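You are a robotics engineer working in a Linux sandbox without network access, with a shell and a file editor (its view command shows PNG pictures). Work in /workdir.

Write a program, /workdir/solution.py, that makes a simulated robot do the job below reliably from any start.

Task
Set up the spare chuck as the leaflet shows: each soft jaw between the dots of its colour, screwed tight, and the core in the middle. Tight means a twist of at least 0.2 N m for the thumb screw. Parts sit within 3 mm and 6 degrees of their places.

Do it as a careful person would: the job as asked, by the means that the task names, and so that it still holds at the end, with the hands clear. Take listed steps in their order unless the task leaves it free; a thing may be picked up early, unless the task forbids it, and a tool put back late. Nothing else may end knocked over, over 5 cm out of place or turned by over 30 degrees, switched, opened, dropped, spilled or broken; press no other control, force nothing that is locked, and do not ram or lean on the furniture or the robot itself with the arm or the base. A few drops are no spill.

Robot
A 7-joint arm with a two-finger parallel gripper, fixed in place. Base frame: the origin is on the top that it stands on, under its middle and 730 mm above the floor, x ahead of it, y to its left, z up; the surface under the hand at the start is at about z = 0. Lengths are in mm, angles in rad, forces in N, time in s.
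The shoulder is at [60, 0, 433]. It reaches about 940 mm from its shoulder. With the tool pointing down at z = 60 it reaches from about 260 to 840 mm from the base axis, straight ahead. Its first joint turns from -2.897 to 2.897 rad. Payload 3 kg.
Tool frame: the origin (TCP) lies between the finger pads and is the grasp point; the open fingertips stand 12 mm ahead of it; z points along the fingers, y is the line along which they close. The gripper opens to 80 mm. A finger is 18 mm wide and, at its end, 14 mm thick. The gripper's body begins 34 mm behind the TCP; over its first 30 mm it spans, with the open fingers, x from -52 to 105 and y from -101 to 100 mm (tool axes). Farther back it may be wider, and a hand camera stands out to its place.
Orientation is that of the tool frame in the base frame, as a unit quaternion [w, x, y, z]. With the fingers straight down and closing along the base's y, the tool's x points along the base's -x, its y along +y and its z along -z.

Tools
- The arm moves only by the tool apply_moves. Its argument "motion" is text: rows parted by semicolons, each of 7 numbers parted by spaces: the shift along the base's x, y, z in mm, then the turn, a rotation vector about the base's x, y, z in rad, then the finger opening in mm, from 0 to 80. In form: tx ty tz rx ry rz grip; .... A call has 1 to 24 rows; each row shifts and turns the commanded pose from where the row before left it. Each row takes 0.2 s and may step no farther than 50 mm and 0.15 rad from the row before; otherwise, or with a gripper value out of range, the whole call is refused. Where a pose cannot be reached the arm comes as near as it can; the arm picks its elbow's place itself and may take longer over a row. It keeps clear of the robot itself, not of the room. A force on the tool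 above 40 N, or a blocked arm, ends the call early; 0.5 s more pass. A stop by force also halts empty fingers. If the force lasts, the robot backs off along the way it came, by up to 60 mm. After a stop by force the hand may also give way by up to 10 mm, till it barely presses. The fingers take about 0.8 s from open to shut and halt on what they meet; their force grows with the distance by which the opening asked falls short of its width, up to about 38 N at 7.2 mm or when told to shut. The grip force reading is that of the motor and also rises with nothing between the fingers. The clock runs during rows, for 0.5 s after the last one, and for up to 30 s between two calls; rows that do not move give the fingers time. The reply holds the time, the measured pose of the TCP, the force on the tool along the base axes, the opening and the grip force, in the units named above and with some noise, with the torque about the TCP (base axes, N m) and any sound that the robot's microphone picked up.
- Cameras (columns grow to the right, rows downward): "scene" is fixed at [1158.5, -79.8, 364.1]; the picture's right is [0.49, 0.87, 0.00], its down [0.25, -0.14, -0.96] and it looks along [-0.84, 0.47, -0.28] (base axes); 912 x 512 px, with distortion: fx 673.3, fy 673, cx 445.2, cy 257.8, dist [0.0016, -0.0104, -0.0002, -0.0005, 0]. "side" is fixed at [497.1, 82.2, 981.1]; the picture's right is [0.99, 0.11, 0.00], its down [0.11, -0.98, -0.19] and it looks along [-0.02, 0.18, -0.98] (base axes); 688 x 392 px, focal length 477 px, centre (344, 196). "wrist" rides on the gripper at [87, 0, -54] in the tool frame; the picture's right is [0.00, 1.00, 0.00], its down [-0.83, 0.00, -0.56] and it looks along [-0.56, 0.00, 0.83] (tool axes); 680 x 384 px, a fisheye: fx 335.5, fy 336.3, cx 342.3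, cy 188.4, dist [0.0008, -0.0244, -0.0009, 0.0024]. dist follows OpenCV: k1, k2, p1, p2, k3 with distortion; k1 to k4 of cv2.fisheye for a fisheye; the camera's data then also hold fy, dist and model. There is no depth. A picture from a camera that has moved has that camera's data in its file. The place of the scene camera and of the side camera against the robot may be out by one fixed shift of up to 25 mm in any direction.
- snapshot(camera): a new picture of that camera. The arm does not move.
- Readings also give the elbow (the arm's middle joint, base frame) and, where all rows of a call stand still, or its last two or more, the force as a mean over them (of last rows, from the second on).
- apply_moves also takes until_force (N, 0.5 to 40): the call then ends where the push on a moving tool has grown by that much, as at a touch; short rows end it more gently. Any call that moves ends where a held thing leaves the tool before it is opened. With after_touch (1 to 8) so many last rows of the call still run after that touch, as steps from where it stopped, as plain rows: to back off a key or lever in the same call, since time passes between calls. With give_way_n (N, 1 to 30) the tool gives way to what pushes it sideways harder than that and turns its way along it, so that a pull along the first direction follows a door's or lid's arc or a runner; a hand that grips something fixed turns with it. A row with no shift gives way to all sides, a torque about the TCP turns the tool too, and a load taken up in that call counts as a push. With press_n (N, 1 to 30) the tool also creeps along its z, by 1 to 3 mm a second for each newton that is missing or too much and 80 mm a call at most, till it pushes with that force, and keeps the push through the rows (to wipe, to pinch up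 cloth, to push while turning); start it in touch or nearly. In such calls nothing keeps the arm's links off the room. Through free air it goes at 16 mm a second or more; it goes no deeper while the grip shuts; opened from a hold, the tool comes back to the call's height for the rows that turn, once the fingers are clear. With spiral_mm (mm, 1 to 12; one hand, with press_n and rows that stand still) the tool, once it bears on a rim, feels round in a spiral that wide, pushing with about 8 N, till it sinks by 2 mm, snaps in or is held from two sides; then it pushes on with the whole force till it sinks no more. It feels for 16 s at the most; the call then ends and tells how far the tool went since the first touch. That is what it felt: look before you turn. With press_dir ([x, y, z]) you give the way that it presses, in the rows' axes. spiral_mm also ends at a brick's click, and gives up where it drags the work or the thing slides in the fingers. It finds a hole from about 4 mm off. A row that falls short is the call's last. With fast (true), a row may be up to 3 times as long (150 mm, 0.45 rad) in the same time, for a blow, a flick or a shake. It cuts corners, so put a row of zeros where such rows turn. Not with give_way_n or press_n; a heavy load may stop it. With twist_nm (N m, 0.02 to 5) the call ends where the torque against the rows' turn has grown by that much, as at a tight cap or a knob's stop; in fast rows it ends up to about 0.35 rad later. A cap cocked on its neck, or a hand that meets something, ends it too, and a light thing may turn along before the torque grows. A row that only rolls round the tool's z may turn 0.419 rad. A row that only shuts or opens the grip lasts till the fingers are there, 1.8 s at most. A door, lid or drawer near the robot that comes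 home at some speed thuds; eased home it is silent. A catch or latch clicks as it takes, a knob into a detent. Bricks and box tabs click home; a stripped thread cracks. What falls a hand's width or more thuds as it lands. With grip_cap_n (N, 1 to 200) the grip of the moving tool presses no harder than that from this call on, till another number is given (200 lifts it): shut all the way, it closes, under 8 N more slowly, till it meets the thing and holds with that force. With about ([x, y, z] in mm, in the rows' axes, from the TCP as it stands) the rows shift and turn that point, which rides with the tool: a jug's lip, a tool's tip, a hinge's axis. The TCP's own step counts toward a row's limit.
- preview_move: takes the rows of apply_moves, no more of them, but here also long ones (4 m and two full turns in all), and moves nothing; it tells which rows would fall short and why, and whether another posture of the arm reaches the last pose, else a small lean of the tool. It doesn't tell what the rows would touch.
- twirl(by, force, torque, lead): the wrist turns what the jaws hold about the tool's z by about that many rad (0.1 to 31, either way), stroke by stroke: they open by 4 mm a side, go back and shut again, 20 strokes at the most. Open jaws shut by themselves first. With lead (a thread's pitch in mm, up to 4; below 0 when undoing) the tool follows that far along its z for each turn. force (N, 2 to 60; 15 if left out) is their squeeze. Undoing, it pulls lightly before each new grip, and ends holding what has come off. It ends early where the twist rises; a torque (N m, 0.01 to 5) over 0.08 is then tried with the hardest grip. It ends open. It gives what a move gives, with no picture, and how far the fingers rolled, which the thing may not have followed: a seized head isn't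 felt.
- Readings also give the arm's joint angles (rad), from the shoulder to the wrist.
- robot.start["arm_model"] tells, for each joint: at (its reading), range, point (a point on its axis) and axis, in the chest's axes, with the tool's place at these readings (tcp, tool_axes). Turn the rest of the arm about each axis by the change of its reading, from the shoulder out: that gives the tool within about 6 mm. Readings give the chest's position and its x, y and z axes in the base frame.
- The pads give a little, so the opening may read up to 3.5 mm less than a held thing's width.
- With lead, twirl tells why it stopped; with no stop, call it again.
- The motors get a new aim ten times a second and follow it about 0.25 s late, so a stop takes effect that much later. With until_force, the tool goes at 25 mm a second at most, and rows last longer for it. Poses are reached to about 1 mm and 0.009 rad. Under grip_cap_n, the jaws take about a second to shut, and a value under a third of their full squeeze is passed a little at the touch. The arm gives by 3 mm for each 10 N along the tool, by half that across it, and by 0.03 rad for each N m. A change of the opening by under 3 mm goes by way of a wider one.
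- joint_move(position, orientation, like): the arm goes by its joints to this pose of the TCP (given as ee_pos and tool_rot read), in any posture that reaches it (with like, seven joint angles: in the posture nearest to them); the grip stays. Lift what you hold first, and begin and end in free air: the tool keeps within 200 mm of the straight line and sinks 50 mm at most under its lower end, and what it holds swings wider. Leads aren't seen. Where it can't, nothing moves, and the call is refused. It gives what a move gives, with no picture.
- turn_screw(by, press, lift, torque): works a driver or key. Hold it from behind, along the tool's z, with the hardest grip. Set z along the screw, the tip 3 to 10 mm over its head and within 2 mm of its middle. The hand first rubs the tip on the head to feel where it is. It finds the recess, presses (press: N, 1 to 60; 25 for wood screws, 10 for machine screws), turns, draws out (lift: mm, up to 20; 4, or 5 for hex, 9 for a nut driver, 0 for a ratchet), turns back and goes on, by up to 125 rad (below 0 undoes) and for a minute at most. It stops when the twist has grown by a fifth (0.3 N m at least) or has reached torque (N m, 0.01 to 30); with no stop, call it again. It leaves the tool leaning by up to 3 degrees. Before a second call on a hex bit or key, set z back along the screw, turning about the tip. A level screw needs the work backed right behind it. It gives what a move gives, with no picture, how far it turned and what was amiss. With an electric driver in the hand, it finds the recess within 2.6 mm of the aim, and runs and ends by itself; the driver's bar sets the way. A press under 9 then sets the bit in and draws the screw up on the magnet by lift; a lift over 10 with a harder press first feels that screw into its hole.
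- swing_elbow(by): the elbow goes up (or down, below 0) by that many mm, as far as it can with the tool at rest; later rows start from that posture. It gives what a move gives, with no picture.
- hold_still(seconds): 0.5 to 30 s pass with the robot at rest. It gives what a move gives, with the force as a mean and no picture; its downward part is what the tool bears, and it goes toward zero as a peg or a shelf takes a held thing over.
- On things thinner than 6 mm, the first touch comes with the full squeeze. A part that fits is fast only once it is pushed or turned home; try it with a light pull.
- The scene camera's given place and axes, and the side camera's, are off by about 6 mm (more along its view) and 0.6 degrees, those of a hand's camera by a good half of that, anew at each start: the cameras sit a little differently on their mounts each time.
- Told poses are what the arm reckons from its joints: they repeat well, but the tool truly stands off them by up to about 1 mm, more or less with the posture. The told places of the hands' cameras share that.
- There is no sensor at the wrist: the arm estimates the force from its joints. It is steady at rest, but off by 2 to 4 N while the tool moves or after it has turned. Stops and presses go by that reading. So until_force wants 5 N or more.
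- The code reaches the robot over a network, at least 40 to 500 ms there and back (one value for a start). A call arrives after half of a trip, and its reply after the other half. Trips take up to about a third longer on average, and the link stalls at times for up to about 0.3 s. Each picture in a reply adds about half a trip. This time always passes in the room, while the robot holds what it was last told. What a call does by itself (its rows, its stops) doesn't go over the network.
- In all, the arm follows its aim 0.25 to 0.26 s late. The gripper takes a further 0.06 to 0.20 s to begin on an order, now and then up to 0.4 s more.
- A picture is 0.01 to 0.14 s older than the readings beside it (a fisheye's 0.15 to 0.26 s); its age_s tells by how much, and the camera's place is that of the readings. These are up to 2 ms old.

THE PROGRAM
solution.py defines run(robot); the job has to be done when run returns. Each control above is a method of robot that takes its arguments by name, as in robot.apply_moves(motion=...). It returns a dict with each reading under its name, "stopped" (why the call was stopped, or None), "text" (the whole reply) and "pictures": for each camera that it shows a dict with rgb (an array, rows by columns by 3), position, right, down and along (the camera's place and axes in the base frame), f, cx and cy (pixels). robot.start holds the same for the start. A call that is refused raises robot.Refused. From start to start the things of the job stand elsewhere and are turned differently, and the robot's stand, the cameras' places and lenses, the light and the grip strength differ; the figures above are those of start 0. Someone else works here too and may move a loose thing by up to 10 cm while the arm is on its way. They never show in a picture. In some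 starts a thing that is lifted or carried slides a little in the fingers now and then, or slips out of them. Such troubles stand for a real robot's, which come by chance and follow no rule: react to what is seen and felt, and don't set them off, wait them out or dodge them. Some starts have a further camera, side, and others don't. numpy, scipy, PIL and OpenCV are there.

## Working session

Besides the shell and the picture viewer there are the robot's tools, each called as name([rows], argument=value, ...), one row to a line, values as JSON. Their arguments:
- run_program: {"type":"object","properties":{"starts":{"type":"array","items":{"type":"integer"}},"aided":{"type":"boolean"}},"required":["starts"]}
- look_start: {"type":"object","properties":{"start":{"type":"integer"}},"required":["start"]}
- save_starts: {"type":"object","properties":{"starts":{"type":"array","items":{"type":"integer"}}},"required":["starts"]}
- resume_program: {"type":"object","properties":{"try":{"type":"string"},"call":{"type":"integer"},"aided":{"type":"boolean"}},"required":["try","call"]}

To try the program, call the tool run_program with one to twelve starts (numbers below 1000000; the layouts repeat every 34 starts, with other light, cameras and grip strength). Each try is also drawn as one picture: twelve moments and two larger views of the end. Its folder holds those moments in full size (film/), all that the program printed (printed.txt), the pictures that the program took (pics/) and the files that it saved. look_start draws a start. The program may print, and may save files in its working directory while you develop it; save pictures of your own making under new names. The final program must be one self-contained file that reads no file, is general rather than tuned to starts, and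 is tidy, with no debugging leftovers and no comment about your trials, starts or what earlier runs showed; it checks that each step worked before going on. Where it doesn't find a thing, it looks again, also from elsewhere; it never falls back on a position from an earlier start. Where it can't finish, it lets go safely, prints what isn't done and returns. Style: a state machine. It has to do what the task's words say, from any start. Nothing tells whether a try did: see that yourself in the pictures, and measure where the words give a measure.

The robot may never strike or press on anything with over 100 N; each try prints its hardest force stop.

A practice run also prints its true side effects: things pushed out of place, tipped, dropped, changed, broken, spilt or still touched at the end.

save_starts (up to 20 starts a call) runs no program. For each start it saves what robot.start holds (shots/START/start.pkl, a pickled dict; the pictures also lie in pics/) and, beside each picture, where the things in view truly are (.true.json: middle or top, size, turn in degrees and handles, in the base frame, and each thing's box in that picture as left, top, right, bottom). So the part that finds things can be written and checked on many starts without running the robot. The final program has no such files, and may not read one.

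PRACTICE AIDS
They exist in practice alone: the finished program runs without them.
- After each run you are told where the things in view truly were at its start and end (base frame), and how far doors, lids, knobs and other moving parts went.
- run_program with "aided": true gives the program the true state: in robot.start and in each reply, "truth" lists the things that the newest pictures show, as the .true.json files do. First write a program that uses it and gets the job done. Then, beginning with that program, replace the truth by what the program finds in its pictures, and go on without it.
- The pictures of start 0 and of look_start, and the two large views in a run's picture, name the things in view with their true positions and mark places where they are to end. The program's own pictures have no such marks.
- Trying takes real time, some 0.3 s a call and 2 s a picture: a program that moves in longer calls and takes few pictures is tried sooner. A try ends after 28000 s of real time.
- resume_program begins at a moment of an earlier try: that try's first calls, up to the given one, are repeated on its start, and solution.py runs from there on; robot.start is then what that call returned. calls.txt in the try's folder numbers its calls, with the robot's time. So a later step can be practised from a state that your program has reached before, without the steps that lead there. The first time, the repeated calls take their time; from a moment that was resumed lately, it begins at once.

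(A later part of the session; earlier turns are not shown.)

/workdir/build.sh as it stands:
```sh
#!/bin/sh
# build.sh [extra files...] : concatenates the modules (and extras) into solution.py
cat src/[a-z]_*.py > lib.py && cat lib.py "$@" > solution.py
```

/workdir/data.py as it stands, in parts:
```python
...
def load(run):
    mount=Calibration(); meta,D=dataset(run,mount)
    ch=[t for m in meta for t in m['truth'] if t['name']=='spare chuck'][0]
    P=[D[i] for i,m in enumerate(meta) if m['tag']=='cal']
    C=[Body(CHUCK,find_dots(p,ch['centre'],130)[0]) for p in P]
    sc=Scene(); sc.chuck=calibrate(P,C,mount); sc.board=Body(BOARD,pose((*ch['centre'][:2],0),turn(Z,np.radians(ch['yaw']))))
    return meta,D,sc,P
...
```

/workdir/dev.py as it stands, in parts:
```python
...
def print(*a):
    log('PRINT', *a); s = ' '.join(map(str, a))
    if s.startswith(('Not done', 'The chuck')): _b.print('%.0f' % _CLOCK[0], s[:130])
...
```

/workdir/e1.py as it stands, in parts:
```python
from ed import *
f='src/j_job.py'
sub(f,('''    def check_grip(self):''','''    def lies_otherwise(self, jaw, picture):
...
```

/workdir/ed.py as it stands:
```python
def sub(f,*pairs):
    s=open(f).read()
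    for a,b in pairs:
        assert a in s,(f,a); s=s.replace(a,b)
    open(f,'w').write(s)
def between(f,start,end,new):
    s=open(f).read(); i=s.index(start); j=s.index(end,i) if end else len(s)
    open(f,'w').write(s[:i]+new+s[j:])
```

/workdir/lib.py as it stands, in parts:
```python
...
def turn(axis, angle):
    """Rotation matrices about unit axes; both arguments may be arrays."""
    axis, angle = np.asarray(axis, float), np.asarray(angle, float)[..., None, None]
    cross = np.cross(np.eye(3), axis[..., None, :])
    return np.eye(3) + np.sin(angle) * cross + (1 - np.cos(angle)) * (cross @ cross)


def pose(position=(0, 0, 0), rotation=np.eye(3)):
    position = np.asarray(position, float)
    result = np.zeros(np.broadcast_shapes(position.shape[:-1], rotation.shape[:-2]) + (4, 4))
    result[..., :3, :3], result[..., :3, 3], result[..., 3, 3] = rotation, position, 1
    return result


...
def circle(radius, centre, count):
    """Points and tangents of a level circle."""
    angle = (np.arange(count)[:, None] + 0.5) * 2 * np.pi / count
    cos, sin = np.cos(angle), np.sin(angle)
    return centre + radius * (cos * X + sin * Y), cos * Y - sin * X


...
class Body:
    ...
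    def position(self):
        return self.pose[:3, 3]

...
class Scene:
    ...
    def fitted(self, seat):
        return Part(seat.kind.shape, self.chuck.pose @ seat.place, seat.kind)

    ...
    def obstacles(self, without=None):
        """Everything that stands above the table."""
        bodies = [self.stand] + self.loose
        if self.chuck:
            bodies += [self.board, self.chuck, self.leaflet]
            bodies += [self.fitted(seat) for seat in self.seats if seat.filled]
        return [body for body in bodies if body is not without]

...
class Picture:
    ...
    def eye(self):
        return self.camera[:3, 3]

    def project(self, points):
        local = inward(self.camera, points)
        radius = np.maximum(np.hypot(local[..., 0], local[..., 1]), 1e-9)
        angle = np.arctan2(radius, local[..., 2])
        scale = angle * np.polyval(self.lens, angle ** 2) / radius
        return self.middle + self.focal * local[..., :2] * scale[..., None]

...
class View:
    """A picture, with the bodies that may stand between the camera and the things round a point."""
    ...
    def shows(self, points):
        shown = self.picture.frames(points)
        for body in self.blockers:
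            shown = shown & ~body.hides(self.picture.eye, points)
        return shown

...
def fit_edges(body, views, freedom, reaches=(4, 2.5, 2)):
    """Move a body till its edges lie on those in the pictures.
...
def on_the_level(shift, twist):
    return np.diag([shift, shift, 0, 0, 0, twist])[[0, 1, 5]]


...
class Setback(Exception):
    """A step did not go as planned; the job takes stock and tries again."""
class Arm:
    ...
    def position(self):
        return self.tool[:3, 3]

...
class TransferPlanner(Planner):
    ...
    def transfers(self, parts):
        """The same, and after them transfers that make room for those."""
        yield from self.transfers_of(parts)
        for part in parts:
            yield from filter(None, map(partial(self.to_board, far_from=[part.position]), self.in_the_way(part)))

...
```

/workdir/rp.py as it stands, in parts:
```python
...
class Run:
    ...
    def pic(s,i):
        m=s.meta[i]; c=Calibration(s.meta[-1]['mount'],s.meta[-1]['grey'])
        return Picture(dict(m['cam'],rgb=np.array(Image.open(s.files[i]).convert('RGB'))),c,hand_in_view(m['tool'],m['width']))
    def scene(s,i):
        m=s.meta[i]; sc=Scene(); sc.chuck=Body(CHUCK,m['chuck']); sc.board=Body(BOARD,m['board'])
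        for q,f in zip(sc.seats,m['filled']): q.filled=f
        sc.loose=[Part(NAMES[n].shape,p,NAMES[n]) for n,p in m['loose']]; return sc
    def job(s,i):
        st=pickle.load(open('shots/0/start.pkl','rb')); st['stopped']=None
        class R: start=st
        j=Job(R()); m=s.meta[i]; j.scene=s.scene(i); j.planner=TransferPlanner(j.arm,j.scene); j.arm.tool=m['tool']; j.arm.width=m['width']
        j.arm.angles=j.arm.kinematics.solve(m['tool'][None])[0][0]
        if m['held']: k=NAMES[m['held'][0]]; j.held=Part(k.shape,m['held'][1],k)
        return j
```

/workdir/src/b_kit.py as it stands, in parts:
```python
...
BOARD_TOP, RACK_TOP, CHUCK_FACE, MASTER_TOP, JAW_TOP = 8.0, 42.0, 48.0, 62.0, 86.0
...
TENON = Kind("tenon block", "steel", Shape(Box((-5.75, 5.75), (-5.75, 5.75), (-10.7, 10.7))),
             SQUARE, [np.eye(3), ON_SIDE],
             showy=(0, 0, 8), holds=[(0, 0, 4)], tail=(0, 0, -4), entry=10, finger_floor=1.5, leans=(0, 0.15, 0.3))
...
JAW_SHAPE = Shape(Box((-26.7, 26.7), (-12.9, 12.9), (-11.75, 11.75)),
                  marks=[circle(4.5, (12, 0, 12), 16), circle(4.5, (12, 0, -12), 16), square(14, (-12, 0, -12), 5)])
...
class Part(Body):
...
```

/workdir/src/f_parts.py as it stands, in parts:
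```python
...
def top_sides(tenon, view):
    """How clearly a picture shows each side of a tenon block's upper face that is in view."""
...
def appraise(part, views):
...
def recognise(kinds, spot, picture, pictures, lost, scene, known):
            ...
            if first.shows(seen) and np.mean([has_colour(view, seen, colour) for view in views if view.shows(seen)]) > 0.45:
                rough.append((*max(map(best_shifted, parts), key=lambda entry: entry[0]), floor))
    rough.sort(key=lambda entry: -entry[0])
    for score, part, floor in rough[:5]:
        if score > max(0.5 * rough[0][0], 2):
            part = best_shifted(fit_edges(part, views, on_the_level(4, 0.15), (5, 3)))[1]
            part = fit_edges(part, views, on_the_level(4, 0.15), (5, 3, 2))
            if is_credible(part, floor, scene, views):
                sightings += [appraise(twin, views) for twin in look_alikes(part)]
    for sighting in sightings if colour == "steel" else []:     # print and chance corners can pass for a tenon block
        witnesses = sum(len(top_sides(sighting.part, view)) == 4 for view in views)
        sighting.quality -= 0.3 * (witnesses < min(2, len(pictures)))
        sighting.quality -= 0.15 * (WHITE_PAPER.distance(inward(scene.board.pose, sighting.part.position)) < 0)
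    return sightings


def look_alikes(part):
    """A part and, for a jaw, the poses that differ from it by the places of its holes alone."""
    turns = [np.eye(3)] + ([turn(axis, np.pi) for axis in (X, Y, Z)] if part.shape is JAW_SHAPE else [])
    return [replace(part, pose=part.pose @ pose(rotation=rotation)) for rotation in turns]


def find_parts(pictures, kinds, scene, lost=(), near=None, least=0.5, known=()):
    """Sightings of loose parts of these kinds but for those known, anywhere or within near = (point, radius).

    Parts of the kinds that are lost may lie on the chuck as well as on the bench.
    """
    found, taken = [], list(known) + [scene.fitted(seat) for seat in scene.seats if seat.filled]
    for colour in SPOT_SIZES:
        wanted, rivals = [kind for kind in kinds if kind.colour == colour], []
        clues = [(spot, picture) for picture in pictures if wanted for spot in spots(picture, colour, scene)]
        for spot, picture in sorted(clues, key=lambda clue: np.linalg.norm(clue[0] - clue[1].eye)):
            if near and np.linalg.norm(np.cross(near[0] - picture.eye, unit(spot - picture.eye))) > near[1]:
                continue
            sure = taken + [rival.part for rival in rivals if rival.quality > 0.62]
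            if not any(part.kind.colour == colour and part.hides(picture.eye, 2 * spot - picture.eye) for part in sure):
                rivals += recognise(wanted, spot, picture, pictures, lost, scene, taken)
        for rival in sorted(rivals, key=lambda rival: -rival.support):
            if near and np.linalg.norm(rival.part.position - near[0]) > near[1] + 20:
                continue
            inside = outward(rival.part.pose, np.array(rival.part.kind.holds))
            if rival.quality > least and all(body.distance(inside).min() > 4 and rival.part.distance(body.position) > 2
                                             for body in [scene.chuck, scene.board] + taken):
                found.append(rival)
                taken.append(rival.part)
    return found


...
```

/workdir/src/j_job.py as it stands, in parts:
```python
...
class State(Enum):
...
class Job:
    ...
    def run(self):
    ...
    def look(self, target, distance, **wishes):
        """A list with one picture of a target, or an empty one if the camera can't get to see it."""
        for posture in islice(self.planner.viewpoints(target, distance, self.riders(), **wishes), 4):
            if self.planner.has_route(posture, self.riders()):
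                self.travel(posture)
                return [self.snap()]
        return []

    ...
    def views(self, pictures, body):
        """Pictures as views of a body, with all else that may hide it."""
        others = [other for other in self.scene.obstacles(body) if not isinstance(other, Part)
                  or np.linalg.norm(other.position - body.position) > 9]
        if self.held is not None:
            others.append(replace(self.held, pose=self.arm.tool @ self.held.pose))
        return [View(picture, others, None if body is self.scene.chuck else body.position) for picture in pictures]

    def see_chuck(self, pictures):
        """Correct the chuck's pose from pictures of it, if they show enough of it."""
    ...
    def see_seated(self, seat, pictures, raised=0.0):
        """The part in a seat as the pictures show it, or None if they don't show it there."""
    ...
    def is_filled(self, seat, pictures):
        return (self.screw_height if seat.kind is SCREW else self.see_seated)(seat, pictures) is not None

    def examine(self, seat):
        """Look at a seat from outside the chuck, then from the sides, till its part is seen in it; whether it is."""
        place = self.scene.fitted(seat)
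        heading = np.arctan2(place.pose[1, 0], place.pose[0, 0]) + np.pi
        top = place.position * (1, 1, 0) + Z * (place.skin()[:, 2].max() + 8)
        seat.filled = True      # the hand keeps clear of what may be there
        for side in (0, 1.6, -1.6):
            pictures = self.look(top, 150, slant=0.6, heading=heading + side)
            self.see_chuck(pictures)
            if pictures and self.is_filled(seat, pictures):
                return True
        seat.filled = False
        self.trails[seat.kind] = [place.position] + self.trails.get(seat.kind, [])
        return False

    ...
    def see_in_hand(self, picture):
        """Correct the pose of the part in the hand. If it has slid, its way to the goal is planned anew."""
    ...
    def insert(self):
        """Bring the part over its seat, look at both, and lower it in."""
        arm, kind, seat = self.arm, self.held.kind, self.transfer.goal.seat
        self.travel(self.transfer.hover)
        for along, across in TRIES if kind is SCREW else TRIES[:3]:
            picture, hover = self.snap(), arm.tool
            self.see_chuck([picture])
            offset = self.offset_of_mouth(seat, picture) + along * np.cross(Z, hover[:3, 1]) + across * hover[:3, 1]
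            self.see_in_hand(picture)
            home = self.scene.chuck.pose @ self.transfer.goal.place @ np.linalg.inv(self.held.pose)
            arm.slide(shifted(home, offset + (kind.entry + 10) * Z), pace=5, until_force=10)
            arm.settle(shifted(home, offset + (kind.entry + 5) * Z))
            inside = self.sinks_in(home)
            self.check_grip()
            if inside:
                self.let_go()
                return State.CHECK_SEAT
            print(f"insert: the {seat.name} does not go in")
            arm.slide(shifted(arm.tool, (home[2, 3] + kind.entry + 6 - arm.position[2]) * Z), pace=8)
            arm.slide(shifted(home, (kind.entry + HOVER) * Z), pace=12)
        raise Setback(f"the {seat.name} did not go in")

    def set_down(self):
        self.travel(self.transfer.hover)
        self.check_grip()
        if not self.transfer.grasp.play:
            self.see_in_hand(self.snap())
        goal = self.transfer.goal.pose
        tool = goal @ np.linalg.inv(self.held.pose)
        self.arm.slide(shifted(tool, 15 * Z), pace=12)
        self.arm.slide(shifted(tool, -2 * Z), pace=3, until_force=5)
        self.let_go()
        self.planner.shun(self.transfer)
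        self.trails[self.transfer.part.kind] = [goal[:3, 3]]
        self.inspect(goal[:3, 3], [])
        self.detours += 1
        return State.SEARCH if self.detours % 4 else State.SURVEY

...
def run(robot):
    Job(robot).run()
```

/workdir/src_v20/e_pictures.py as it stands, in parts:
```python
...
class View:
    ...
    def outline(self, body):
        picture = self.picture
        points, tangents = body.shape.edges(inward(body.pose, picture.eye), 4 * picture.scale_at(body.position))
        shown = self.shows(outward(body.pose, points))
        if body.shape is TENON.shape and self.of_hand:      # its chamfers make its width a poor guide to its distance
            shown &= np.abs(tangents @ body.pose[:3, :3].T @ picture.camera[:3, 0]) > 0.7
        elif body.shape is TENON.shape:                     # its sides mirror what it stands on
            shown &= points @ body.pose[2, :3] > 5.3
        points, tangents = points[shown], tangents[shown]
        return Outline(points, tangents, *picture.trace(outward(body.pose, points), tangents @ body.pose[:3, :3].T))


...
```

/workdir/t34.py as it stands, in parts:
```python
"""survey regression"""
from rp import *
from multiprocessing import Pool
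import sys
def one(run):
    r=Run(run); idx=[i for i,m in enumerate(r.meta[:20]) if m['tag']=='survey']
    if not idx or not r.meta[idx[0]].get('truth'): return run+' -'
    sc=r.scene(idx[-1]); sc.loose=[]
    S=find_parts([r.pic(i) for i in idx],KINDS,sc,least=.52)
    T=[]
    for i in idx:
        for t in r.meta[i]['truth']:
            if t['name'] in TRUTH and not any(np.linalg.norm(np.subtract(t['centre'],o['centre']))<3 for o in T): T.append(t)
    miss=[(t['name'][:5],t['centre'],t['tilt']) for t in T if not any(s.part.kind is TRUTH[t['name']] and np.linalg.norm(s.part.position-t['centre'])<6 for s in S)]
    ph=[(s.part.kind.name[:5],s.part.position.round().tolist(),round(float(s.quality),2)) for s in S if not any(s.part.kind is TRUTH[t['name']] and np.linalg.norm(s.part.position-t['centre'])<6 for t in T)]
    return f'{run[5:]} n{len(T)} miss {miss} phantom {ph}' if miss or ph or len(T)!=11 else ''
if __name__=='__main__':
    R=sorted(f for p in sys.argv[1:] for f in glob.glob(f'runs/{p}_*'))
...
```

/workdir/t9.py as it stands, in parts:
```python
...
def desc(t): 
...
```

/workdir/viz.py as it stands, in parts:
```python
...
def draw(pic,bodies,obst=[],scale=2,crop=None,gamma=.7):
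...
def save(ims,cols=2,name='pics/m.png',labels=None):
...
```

```bash
cd /workdir && export OMP_NUM_THREADS=1 OPENBLAS_NUM_THREADS=1 && awk '$1>=60 && $1<=345' runs/022_start34/log.txt | grep "plan\|PRINT\|seated\|spiral\|until_force': 6" | cut -c1-230 | head -40; awk '$1>=655 && $1<=725' runs/022_start34/log.txt | grep "STATE\|note\|seated ten\|plan" | cut -c1-170; python - <<'EOF'
import pickle
M=pickle.load(open('/workdir/runs/022_start34/meta.pkl','rb')); last=None
for i,m in enumerate(M):
    T=sorted((tuple(t['centre']),t['tilt']) for t in m['truth'] or [] if t['name']=='tenon block')
    if len(T)==3 and T!=last and m['time']<760: print(i,round(m['time']),m['tag'],T); last=T
EOF
```

```text
90     apply_moves {'until_force': 6} [470.5 290.1  78.3] F [ 1.2 -1.5  0.4] Tz -0.1 w 24.2   
95   seated depth stop () ('q0.85 s61', array([-0.13,  0.2 , -0.32]))
95 PRINT depth stop: in place
95   plan tenon block [295.04 138.4    5.75] up 0.00 pitch 40 place 50 tenon block at blue rise 5.0 open 22 $6.7 cpu 0.9
123 PRINT the tenon block has slid in the fingers
129     apply_moves {'until_force': 6} [514.2 264.9  85.9] F [-0.5 -2.1  0.9] Tz -0.1 w 10.5   stopped in row 5: the force on the tool changed by as much as was asked; the commanded pose now lies on the ro
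133     apply_moves {'press_n': 8, 'press_dir': [0, 0, -1], 'spiral_mm': 3.5} [521.4 260.5  78. ] F [ 0.4 -1.6 -2. ] Tz -0.1 w 10.5   stopped in row 5: it sank and bears again, or is held from two sides; the commanded pose is now 
139   seated tenon block at blue () ('q0.64 s30', array([ 0.51,  0.28, -0.28]))
139 PRINT tenon block at blue: in place
139   plan tenon block [435.01 144.65  10.7 ] up 1.00 pitch 0 place 0 tenon block at yellow rise 0 open 22 $1.0 cpu 0.1
163     apply_moves {'until_force': 6} [439.1 271.7  76. ] F [-0.9  2.   0.6] Tz -0.09 w 10.9   stopped in row 7: the force on the tool changed by as much as was asked; the commanded pose now lies on the ro
172   seated tenon block at yellow () ('q0.91 s27', array([0.  , 0.17, 0.08]))
172 PRINT tenon block at yellow: in place
172   plan tenon block [106.51 332.11  18.7 ] up 1.00 pitch 10 place 10 tenon block at red rise 2.5 open 22 $1.3 cpu 0.7
196     apply_moves {'until_force': 6} [470.8 326.5  84. ] F [-0.7 -0.9  1.1] Tz 0.0 w 10.9   stopped in row 5: the force on the tool changed by as much as was asked; the commanded pose now lies on the ro
202     apply_moves {'press_n': 8, 'press_dir': [0, 0, -1], 'spiral_mm': 3.5} [469.9 325.7  76.3] F [2.3 0.2 1.1] Tz 0.03 w 10.9   stopped in row 5: it sank and bears again, or is held from two sides; the commanded pose is now the
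211   seated tenon block at red () ('q0.86 s22', array([-0.33,  0.24, -0.17]))
211 PRINT tenon block at red: in place
211   plan red soft jaw [222.96 347.65  19.75] up 1.00 pitch 0 place 0 red soft jaw rise 0 open 36 $1.6 cpu 1.6
242     apply_moves {'until_force': 6} [471.3 322.5  77. ] F [0.7 0.2 1.8] Tz 0.05 w 25.7   stopped in row 8: the force on the tool changed by as much as was asked; the commanded pose now lies on the ro
252   seated red soft jaw () ('q0.95 s187', array([-0.76,  0.37, -0.08]))
252 PRINT red soft jaw: in place
252   plan yellow soft jaw [171.09 348.32  19.75] up 1.00 pitch 0 place 0 yellow soft jaw rise 0 open 36 $1.4 cpu 1.8
280     apply_moves {'until_force': 6} [430.6 267.4  77. ] F [ 0.2 -0.4  3. ] Tz -0.16 w 25.7   
290   seated yellow soft jaw () ('q0.89 s169', array([-0.72, -0.09,  0.02]))
290 PRINT yellow soft jaw: in place
290   plan blue soft jaw [343.48 365.98  19.75] up 1.00 pitch 0 place 0 blue soft jaw rise 0 open 36 $0.9 cpu 0.1
316     apply_moves {'until_force': 6} [512.2 265.9  88.9] F [0.9 1.7 1.3] Tz -0.11 w 25.7   stopped in row 5: the force on the tool changed by as much as was asked; the commanded pose now lies on the ro
332     apply_moves {'press_n': 8, 'press_dir': [0, 0, -1], 'spiral_mm': 3.5} [515.3 267.7  88.9] F [1.3 2.  5.5] Tz -0.26 w 25.7   
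332 PRINT insert: the blue soft jaw does not go in
342     apply_moves {'until_force': 6} [511.3 266.9  88.9] F [-0.8  0.1  0.4] Tz -0.12 w 25.7   stopped in row 4: the force on the tool changed by as much as was asked; the commanded pose now lies on the ro
655 STATE recover
657 STATE take_stock
668   seated tenon block at blue () None
675   seated tenon block at blue () None
679   seated tenon block at blue () None
685   seated tenon block at blue () None
685 STATE search
697   note tenon [512. 268.  68.] up0.0 q0.90
697 STATE choose
697   plan tenon block [511.82 267.64  67.75] up 0.00 pitch 45 place 45 tenon block at blue rise 5.0 open 22 $6.7 cpu 0.8
697 STATE approach
705 STATE pick
715 STATE insert
0 4 find_chuck [((105.0, 332.0, 19.0), 0), ((294.0, 138.0, 6.0), 90), ((434.0, 145.0, 11.0), 0)]
18 123 insert [((105.0, 332.0, 19.0), 0), ((434.0, 145.0, 11.0), 0), ((495.0, 276.0, 113.0), 12)]
19 139 check_seat [((105.0, 332.0, 19.0), 0), ((434.0, 145.0, 11.0), 0), ((505.0, 270.0, 67.0), 66)]
21 157 insert [((105.0, 332.0, 19.0), 0), ((438.0, 271.0, 112.0), 0), ((505.0, 270.0, 67.0), 66)]
22 172 check_seat [((105.0, 332.0, 19.0), 0), ((438.0, 271.0, 63.0), 0), ((505.0, 270.0, 67.0), 66)]
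24 192 insert [((438.0, 271.0, 63.0), 0), ((471.0, 327.0, 110.0), 0), ((505.0, 270.0, 67.0), 66)]
25 211 check_seat [((438.0, 271.0, 63.0), 0), ((470.0, 327.0, 63.0), 0), ((505.0, 270.0, 67.0), 66)]
28 252 check_seat [((438.0, 271.0, 63.0), 0), ((470.0, 326.0, 63.0), 0), ((505.0, 270.0, 67.0), 66)]
31 290 check_seat [((438.0, 272.0, 63.0), 0), ((470.0, 326.0, 63.0), 0), ((505.0, 270.0, 67.0), 66)]
33 309 insert [((438.0, 271.0, 63.0), 0), ((470.0, 326.0, 63.0), 0), ((505.0, 270.0, 67.0), 66)]
34 336 insert [((438.0, 272.0, 63.0), 0), ((470.0, 327.0, 63.0), 0), ((511.0, 270.0, 68.0), 90)]
35 362 insert [((438.0, 272.0, 63.0), 0), ((470.0, 327.0, 63.0), 0), ((508.0, 267.0, 68.0), 90)]
36 392 set_down [((438.0, 272.0, 63.0), 0), ((470.0, 327.0, 63.0), 0), ((507.0, 270.0, 68.0), 90)]
41 452 insert [((438.0, 272.0, 63.0), 0), ((470.0, 327.0, 63.0), 0), ((505.0, 270.0, 68.0), 88)]
42 477 insert [((439.0, 272.0, 63.0), 0), ((470.0, 327.0, 63.0), 0), ((508.0, 271.0, 68.0), 90)]
43 502 set_down [((439.0, 272.0, 63.0), 0), ((470.0, 327.0, 63.0), 0), ((507.0, 270.0, 68.0), 90)]
48 562 insert [((439.0, 272.0, 63.0), 0), ((470.0, 327.0, 63.0), 0), ((508.0, 269.0, 68.0), 90)]
49 587 insert [((439.0, 272.0, 63.0), 0), ((470.0, 327.0, 63.0), 0), ((505.0, 270.0, 67.0), 66)]
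50 618 set_down [((439.0, 272.0, 63.0), 0), ((470.0, 327.0, 63.0), 0), ((511.0, 268.0, 68.0), 90)]
64 723 insert [((439.0, 272.0, 63.0), 0), ((470.0, 327.0, 63.0), 0), ((503.0, 271.0, 110.0), 0)]
65 740 check_seat [((439.0, 272.0, 63.0), 0), ((470.0, 327.0, 63.0), 0), ((503.0, 271.0, 63.0), 0)]
```

```bash
cd /workdir && export OMP_NUM_THREADS=1 OPENBLAS_NUM_THREADS=1 && cat > t36.py <<'EOF'
from rp import *
from multiprocessing import Pool
import sys
def one(run):
    r=Run(run); out=[]
    for i,m in enumerate(r.meta):
        if m['tag']=='check_seat' and m['seat'] and m['seat'].startswith('tenon') and m.get('truth'):
            j=r.job(i); j.held=None; seat=next(s for s in j.scene.seats if s.name==m['seat']); p=r.pic(i); j.see_chuck([p])
            e=j.scene.fitted(seat); ok=any(t['name']=='tenon block' and np.linalg.norm(t['centre']-e.position)<2.5 and (t['tilt']<8 or t['tilt']>172) for t in m['truth'])
            v=j.views([p],e); part=fit_edges(e,v,np.diag([1, 1, 0.7, 0.01, 0.01, 0.03])); s=appraise(part,v)
            out.append((run[5:],i,ok,round(float(s.quality),2),np.round(top_sides(part,v[0]),2).tolist()))
    return out
if __name__=='__main__':
    R=sorted(f for p in sys.argv[1:] for f in glob.glob(f'runs/{p}_*'))
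    rows=sum(Pool(2).map(one,R,1),[]); q=np.array([r[3] for r in rows if r[2]]); print(len(q),np.percentile(q,[0,2,5,10,25,50,75]))
    for r in rows:
        if not r[2] or r[3]<.72: print(r)
    r=Run('022_start34'); ims=[]
    for i in (19,22,25):
        j=r.job(i); p=r.pic(i); e=j.scene.fitted(next(s for s in j.scene.seats if s.name==r.meta[i]['seat'])); ims.append(draw(p,[e],scale=4,crop=(p.project(e.position),55)))
    save(ims,3)
EOF
timeout 560 python t36.py 019 020 021 022
```

```text
136 [0.55 0.67 0.76 0.78 0.85 0.88 0.9 ]
('019_start2', 25, True, 0.67, [1.0, 0.74, 0.66, 1.0])
('021_start41', 42, True, 0.67, [0.78, 0.87, 1.0, 1.0])
('021_start59', 26, True, 0.67, [1.0, 0.62, 1.0, 1.0])
('021_start63', 32, True, 0.66, [0.94, 0.74, 1.0, 1.0])
('022_start34', 19, False, 0.64, [1.0, 1.0, 1.0, 0.44])
('022_start35', 22, True, 0.55, [0.47, 0.63, 0.83, 1.0])
('022_start39', 31, True, 0.68, [0.92, 0.78, 1.0, 1.0])
```

View /workdir/pics/m.png

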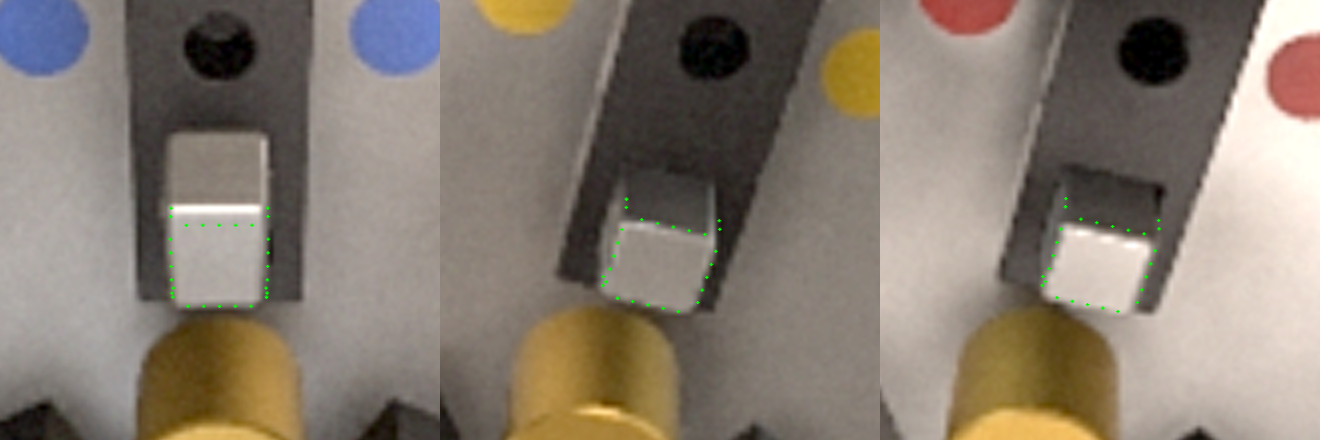

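```bash
cd /workdir && export OMP_NUM_THREADS=1 OPENBLAS_NUM_THREADS=1 && ./build.sh dev.py && cat > t37.py <<'EOF'
from rp import *
r=Run('022_start34'); P=np.array([505,270,67.])
def job(i):
    j=r.job(i); j.held=None; s=next(s for s in j.scene.seats if s.name=='tenon block at blue'); s.filled=False; return j,s
vis=[]
for i in range(19,34):
    j,s=job(i); p=r.pic(i)
    if View(p,j.scene.obstacles()).shows(circle(9,P+6*Z,6)[0]).all() and np.linalg.norm(p.eye-P)<300:
        vis.append(i); S=find_parts([p],[TENON],j.scene,[TENON],(P,30),least=.2,known=j.scene.loose); s.filled=True; q=j.see_seated(s,[p])
        print(i,r.meta[i]['tag'],round(np.linalg.norm(p.eye-P)),'seated',q and round(q.quality,2),[(x.part.position.round(),round(x.part.pose[2,2]),round(float(x.quality),2)) for x in S])
for a,b in zip(vis,vis[1:]):
    j,s=job(b); ps=[r.pic(a),r.pic(b)]; S=find_parts(ps,[TENON],j.scene,[TENON],(P,30),least=.2,known=j.scene.loose); s.filled=True; q=j.see_seated(s,ps)
    print(a,b,'seated',q and round(q.quality,2),[(x.part.position.round(),round(x.part.pose[2,2]),round(float(x.quality),2)) for x in S])
EOF
timeout 300 python t37.py; awk '$1>=95 && $1<=135' runs/022_start34/log.txt | grep "hand\|until\|spiral\|plan" | cut -c1-150
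```

```text
19 check_seat 165 seated 0.69 [(array([510., 268.,  73.]), 1, 0.85), (array([519., 262.,  73.]), 1, 0.4)]
20 approach 223 seated None [(array([500., 268.,  68.]), 0, 0.5), (array([507., 310.,  54.]), 0, 0.52), (array([520., 305.,  54.]), 0, 0.33), (array([475., 249.,  54.]), 0, 0.26), (array([495., 291.,  68.]), 0, 0.47), (array([479., 229.,  59.]), 1, 0.23), (array([514., 282.,  59.]), 1, 0.27)]
21 insert 122 seated None [(array([504., 271.,  68.]), 0, 0.64), (array([522., 261.,  68.]), 0, 0.22), (array([525., 274.,  68.]), 0, 0.21), (array([511., 250.,  68.]), 0, 0.22)]
22 check_seat 200 seated None [(array([502., 271.,  68.]), 0, 0.27)]
24 insert 133 seated None [(array([504., 271.,  68.]), 0, 0.74), (array([515., 245.,  59.]), 1, 0.24)]
25 check_seat 208 seated None [(array([495., 233.,  54.]), 0, 0.3), (array([497., 245.,  59.]), 1, 0.24)]
27 insert 126 seated None [(array([505., 270.,  68.]), 0, 0.44), (array([526., 275.,  68.]), 0, 0.2)]
28 check_seat 223 seated None [(array([505., 271.,  68.]), 0, 0.39), (array([496., 232.,  54.]), 0, 0.33), (array([493., 261.,  73.]), 1, 0.29)]
30 insert 122 seated None [(array([504., 271.,  68.]), 0, 0.73)]
31 check_seat 217 seated None [(array([502., 270.,  68.]), 0, 0.26)]
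33 insert 142 seated None [(array([506., 270.,  68.]), 0, 0.42), (array([508., 249.,  54.]), 0, 0.26), (array([521., 279.,  59.]), 1, 0.25), (array([498., 256.,  68.]), 0, 0.24), (array([510., 284.,  73.]), 1, 0.23)]
19 20 seated None [(array([510., 267.,  73.]), 1, 0.69), (array([519., 262.,  73.]), 1, 0.44), (array([491., 262.,  73.]), 1, 0.38), (array([501., 272.,  68.]), 0, 0.29), (array([499., 304.,  54.]), 0, 0.21)]
20 21 seated None [(array([500., 268.,  68.]), 0, 0.2), (array([507., 310.,  54.]), 0, 0.22), (array([504., 299.,  59.]), 1, 0.2), (array([510., 250.,  68.]), 0, 0.22)]
21 22 seated None [(array([505., 270.,  68.]), 0, 0.33)]
22 24 seated None [(array([504., 271.,  68.]), 0, 0.57)]
24 25 seated None [(array([504., 271.,  68.]), 0, 0.47)]
25 27 seated None [(array([505., 270.,  68.]), 0, 0.42)]
27 28 seated None [(array([505., 270.,  68.]), 0, 0.44)]
28 30 seated None [(array([504., 271.,  68.]), 0, 0.52), (array([497., 232.,  54.]), 0, 0.25)]
30 31 seated None [(array([504., 271.,  68.]), 0, 0.55)]
31 33 seated None [(array([506., 270.,  68.]), 0, 0.35), (array([521., 279.,  59.]), 1, 0.23), (array([508., 249.,  54.]), 0, 0.21)]
95   plan tenon block [295.04 138.4    5.75] up 0.00 pitch 40 place 50 tenon block at blue rise 5.0 open 22 $6.7 cpu 0.9
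109     apply_moves {'until_force': 8} [293.6 127.1  17.9] F [-0.9  2.1 -0.1] Tz 0.19 w 21.8   
111     apply_moves {'until_force': 20} [292.7 126.   21. ] F [-0.1  0.  -0.4] Tz -0.17 w 10.9   
114     apply_moves {'until_force': 20} [286.6  94.4  59.5] F [-1.6 -0.7 -1.9] Tz 0.1 w 10.5   
123     TRUE in hand tenon block [-6.52  0.09 21.9 ] tilt 12
125   in hand [ 0.11  0.   15.98] -> [-1.64 -0.01 18.43] turn [  0.  -16.3  -0. ]
127     apply_moves {'until_force': 10} [513.3 264.4  97.1] F [-1.4 -0.5  0.9] Tz -0.28 w 10.5   
129     apply_moves {'until_force': 6} [514.2 264.9  85.9] F [-0.5 -2.1  0.9] Tz -0.1 w 10.5   stopped in row 5: the force on the tool changed by as m
133     apply_moves {'press_n': 8, 'press_dir': [0, 0, -1], 'spiral_mm': 3.5} [521.4 260.5  78. ] F [ 0.4 -1.6 -2. ] Tz -0.1 w 10.5   stopped in row 5
```

```bash
cd /workdir && export OMP_NUM_THREADS=1 OPENBLAS_NUM_THREADS=1 && for f in runs/01[6-9]_*/log.txt runs/02*/log.txt; do grep -A14 "PRINT the tenon block has slid" $f | grep -q . && { echo -n "$f: "; grep "PRINT" $f | grep -A2 "tenon block has slid" | cut -c1-60 | tr '\n' '|'; echo; }; done; python - <<'EOF'
from ed import *
between('src/f_parts.py','def look_alikes','def find_parts','''def look_alikes(part):
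    """A part and the poses that are easily taken for its own."""
    turns = [np.eye(3)]
    if part.shape is JAW_SHAPE:                                             # its holes may be elsewhere
        turns += [turn(axis, np.pi) for axis in (X, Y, Z)]
    if part.kind is TENON and part.lies and part.position[2] > MASTER_TOP:  # an end may have dipped into a pocket
        turns += [turn(X, dip) for dip in (-0.42, 0.42)]
    return [replace(part, pose=part.pose @ pose(rotation=rotation)) for rotation in turns]


''')
sub('src/j_job.py',
('''        """Look at a seat from outside the chuck, then from the sides, till its part is seen in it; whether it is."""
''','''        """Look at a seat from outside the chuck, then from the sides, till its part is seen in it; whether it is.

        A tenon block must be seen from two sides, as a tipped one can look right from one.
        """
'''),
('''        for side in (0, 1.6, -1.6):
            pictures = self.look(top, 150, slant=0.6, heading=heading + side)
            self.see_chuck(pictures)
            if pictures and self.is_filled(seat, pictures):
                return True
''','''        pictures, needed = [], 2 if seat.kind is TENON else 1
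        for side in (0, 1.6, -1.6, 0.8):
            pictures += self.look(top, 150, slant=0.6, heading=heading + side)
            self.see_chuck(pictures[-1:])
            if len(pictures) >= needed and self.is_filled(seat, pictures[-needed:]):
                return True
'''),
('''            self.see_in_hand(picture)
            home =''','''            self.see_in_hand(picture)
            if kind is TENON and self.transfer.grasp.slid:
                raise Setback("the tenon block is held by too little to be pushed in")
            home ='''),
)
EOF
./build.sh dev.py; timeout 300 python t37.py | cut -c1-150 | tail -10
```

```text
runs/018_start0/log.txt: 721 PRINT the tenon block has slid in the fingers|1295 PRINT the tenon block has slid in the fingers|1488 PRINT the tenon block has slid in the fingers|1676 PRINT the tenon block has slid in the fingers|1745 PRINT Not done: tenon block at yellow, red soft jaw, ye|
runs/018_start4/log.txt: 234 PRINT the tenon block has slid in the fingers|234 PRINT insert: the tenon block cannot be put in its place|306 PRINT tenon block at red: in place|
runs/022_start34/log.txt: 123 PRINT the tenon block has slid in the fingers|139 PRINT tenon block at blue: in place|172 PRINT tenon block at yellow: in place|
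19 20 seated None [(array([510., 267.,  73.]), 1, 0.69), (array([519., 262.,  73.]), 1, 0.44), (array([491., 262.,  73.]), 1, 0.38), (array([501., 272
20 21 seated None [(array([500., 268.,  68.]), 0, 0.2), (array([507., 310.,  54.]), 0, 0.22), (array([504., 299.,  59.]), 1, 0.2), (array([510., 250.,
21 22 seated None [(array([505., 270.,  68.]), 0, 0.33)]
22 24 seated None [(array([504., 271.,  68.]), 0, 0.57)]
24 25 seated None [(array([504., 271.,  68.]), 0, 0.47)]
25 27 seated None [(array([506., 270.,  68.]), 0, 0.43)]
27 28 seated None [(array([505., 271.,  68.]), 0, 0.44)]
28 30 seated None [(array([504., 271.,  68.]), 0, 0.52), (array([497., 232.,  54.]), 0, 0.25)]
30 31 seated None [(array([504., 271.,  68.]), 0, 0.55)]
31 33 seated None [(array([506., 270.,  68.]), 0, 0.35), (array([521., 279.,  59.]), 1, 0.23), (array([508., 249.,  54.]), 0, 0.21)]
```

```bash
cd /workdir && export OMP_NUM_THREADS=1 OPENBLAS_NUM_THREADS=1 && cat > t38.py <<'EOF'
from rp import *
r=Run('022_start34'); P=np.array([505,270,67.]); ims=[]
for a,b in ((19,21),(21,22),(24,25),(27,28),(30,31),(31,33)):
    j=r.job(b); j.held=None; s=next(s for s in j.scene.seats if s.name=='tenon block at blue'); s.filled=False; ps=[r.pic(a),r.pic(b)]; o=[]
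    for tilt in (66,-66,90):
        p=Part(TENON.shape,pose(P,turn(Z,np.radians(-30))@turn(Y,np.radians(tilt))),TENON); v=j.views(ps,p); p=fit_edges(p,v,on_the_level(2,.05)); x=appraise(p,v); o.append((tilt,p.position.round(),round(float(x.quality),2),round(x.support)))
        if tilt==66: ims.append(draw(ps[1],[p],scale=4,crop=(ps[1].project(P),32)))
    print(a,b,o)
save(ims,6)
EOF
timeout 300 python t38.py
```

```text
19 21 [(66, array([506., 270.,  67.]), 0.89, 18), (-66, array([505., 270.,  67.]), 0.26, 0), (90, array([505., 270.,  67.]), 0.34, 13)]
21 22 [(66, array([506., 270.,  67.]), 0.8, 12), (-66, array([505., 271.,  67.]), 0.18, -2), (90, array([505., 270.,  67.]), 0.33, 8)]
24 25 [(66, array([506., 270.,  67.]), 0.79, 13), (-66, array([506., 269.,  67.]), 0.25, 2), (90, array([506., 270.,  67.]), 0.32, 14)]
27 28 [(66, array([506., 270.,  67.]), 0.74, 15), (-66, array([506., 269.,  67.]), 0.16, -4), (90, array([505., 270.,  67.]), 0.34, 13)]
30 31 [(66, array([506., 270.,  67.]), 0.78, 11), (-66, array([505., 270.,  67.]), 0.19, -1), (90, array([504., 269.,  67.]), 0.32, 7)]
31 33 [(66, array([506., 270.,  67.]), 0.85, 16), (-66, array([506., 270.,  67.]), 0.29, 5), (90, array([507., 270.,  67.]), 0.36, 16)]
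```

View /workdir/pics/m.png

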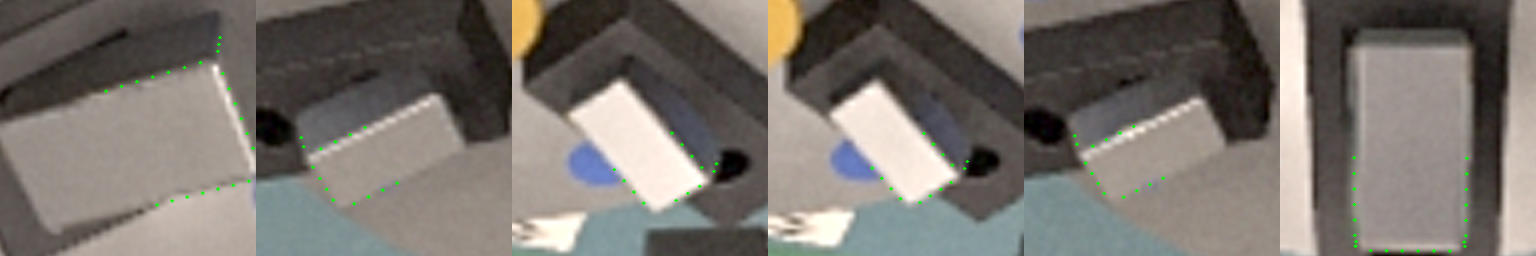

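```bash
cd /workdir && export OMP_NUM_THREADS=1 OPENBLAS_NUM_THREADS=1 && python - <<'EOF'
from ed import *
between('src/f_parts.py','def look_alikes','def find_parts','''def look_alikes(part, views):
    """A part and the poses that are easily taken for its own."""
    def turned(axis, angle):
        return replace(part, pose=part.pose @ pose(rotation=turn(axis, angle)))

    if part.shape is JAW_SHAPE:                                             # its holes may be elsewhere
        return [part] + [turned(axis, np.pi) for axis in (X, Y, Z)]
    if part.kind is TENON and part.lies and part.position[2] > MASTER_TOP:  # an end may have dipped into a pocket
        return [part] + [fit_edges(turned(X, dip), views, on_the_level(3, 0.1), (6, 3, 2)) for dip in (-0.42, 0.42)]
    return [part]


''')
sub('src/f_parts.py',("look_alikes(part)]","look_alikes(part, views)]"))
sub('src/e_pictures.py',("shown &= points @ body.pose[2, :3] > 5.3","shown &= points @ np.round(body.pose[2, :3]) > 5.3"))
sub('t37.py',("round(x.part.pose[2,2])","round(float(x.part.pose[2,2]),1)"))
EOF
./build.sh dev.py; timeout 300 python t37.py | cut -c1-110 | tail -10; cat >> t38.py <<'EOF'
from t9 import desc
p=Part(TENON.shape,pose((506,270,67),turn(Z,np.radians(-30))@turn(Y,np.radians(66))),TENON)
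j=r.job(22); j.held=None; s=next(s for s in j.scene.seats if s.name=='tenon block at blue'); s.filled=False; j.scene.loose.append(p)
for t in islice(j.planner.transfers([p]),3): print(desc(t),t.goal.seat and t.goal.seat.name)
EOF
timeout 300 python t38.py | tail -3
```

```text
19 20 seated None [(array([510., 267.,  73.]), 1.0, 0.69), (array([519., 262.,  73.]), 1.0, 0.44), (array([491
20 21 seated None [(array([506., 270.,  68.]), 0.4, 0.73), (array([491., 263.,  73.]), 1.0, 0.25), (array([504
21 22 seated None [(array([506., 270.,  68.]), 0.4, 0.71)]
22 24 seated None [(array([506., 270.,  68.]), 0.4, 0.72)]
24 25 seated None [(array([506., 270.,  68.]), 0.4, 0.87)]
25 27 seated None [(array([506., 270.,  68.]), 0.4, 0.75), (array([526., 271.,  68.]), 0.4, 0.24)]
27 28 seated None [(array([506., 270.,  68.]), 0.4, 0.75), (array([526., 274.,  68.]), -0.4, 0.23)]
28 30 seated None [(array([506., 270.,  68.]), 0.4, 0.89), (array([497., 232.,  54.]), 0.0, 0.25)]
30 31 seated None [(array([506., 270.,  68.]), 0.4, 0.81)]
31 33 seated None [(array([506., 270.,  68.]), 0.4, 0.84), (array([515., 282.,  68.]), -0.4, 0.22), (array([50
31 33 [(66, array([506., 270.,  67.]), 0.88, 28), (-66, array([507., 269.,  67.]), 0.31, 9), (90, array([507., 270.,  67.]), 0.36, 16)]
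ten p-20>46 r5 $5.4 tenon block at red
ten p0>0 r0 $5.0 None
```

```bash
cd /workdir && python - <<'EOF'
from ed import *
sub('src/j_job.py',("return State.SEARCH if self.detours % 4 else State.SURVEY","return State.TAKE_STOCK if self.detours % 4 else State.SURVEY"))
EOF
./build.sh dev.py; export OMP_NUM_THREADS=1 OPENBLAS_NUM_THREADS=1; timeout 560 python t34.py 021 022 | grep -v "phantom \[('blue ', [^)]*)\]$" | cut -c1-250
```

```text
24
021_start15 n11 miss [('tenon', [74.0, 222.0, 19.0], 0)] phantom []
021_start41 n11 miss [('tenon', [89.0, 247.0, 19.0], 0)] phantom []
022_start38 n11 miss [('tenon', [73.0, 227.0, 19.0], 0)] phantom []
022_start41 n11 miss [('tenon', [89.0, 247.0, 19.0], 0)] phantom []
```

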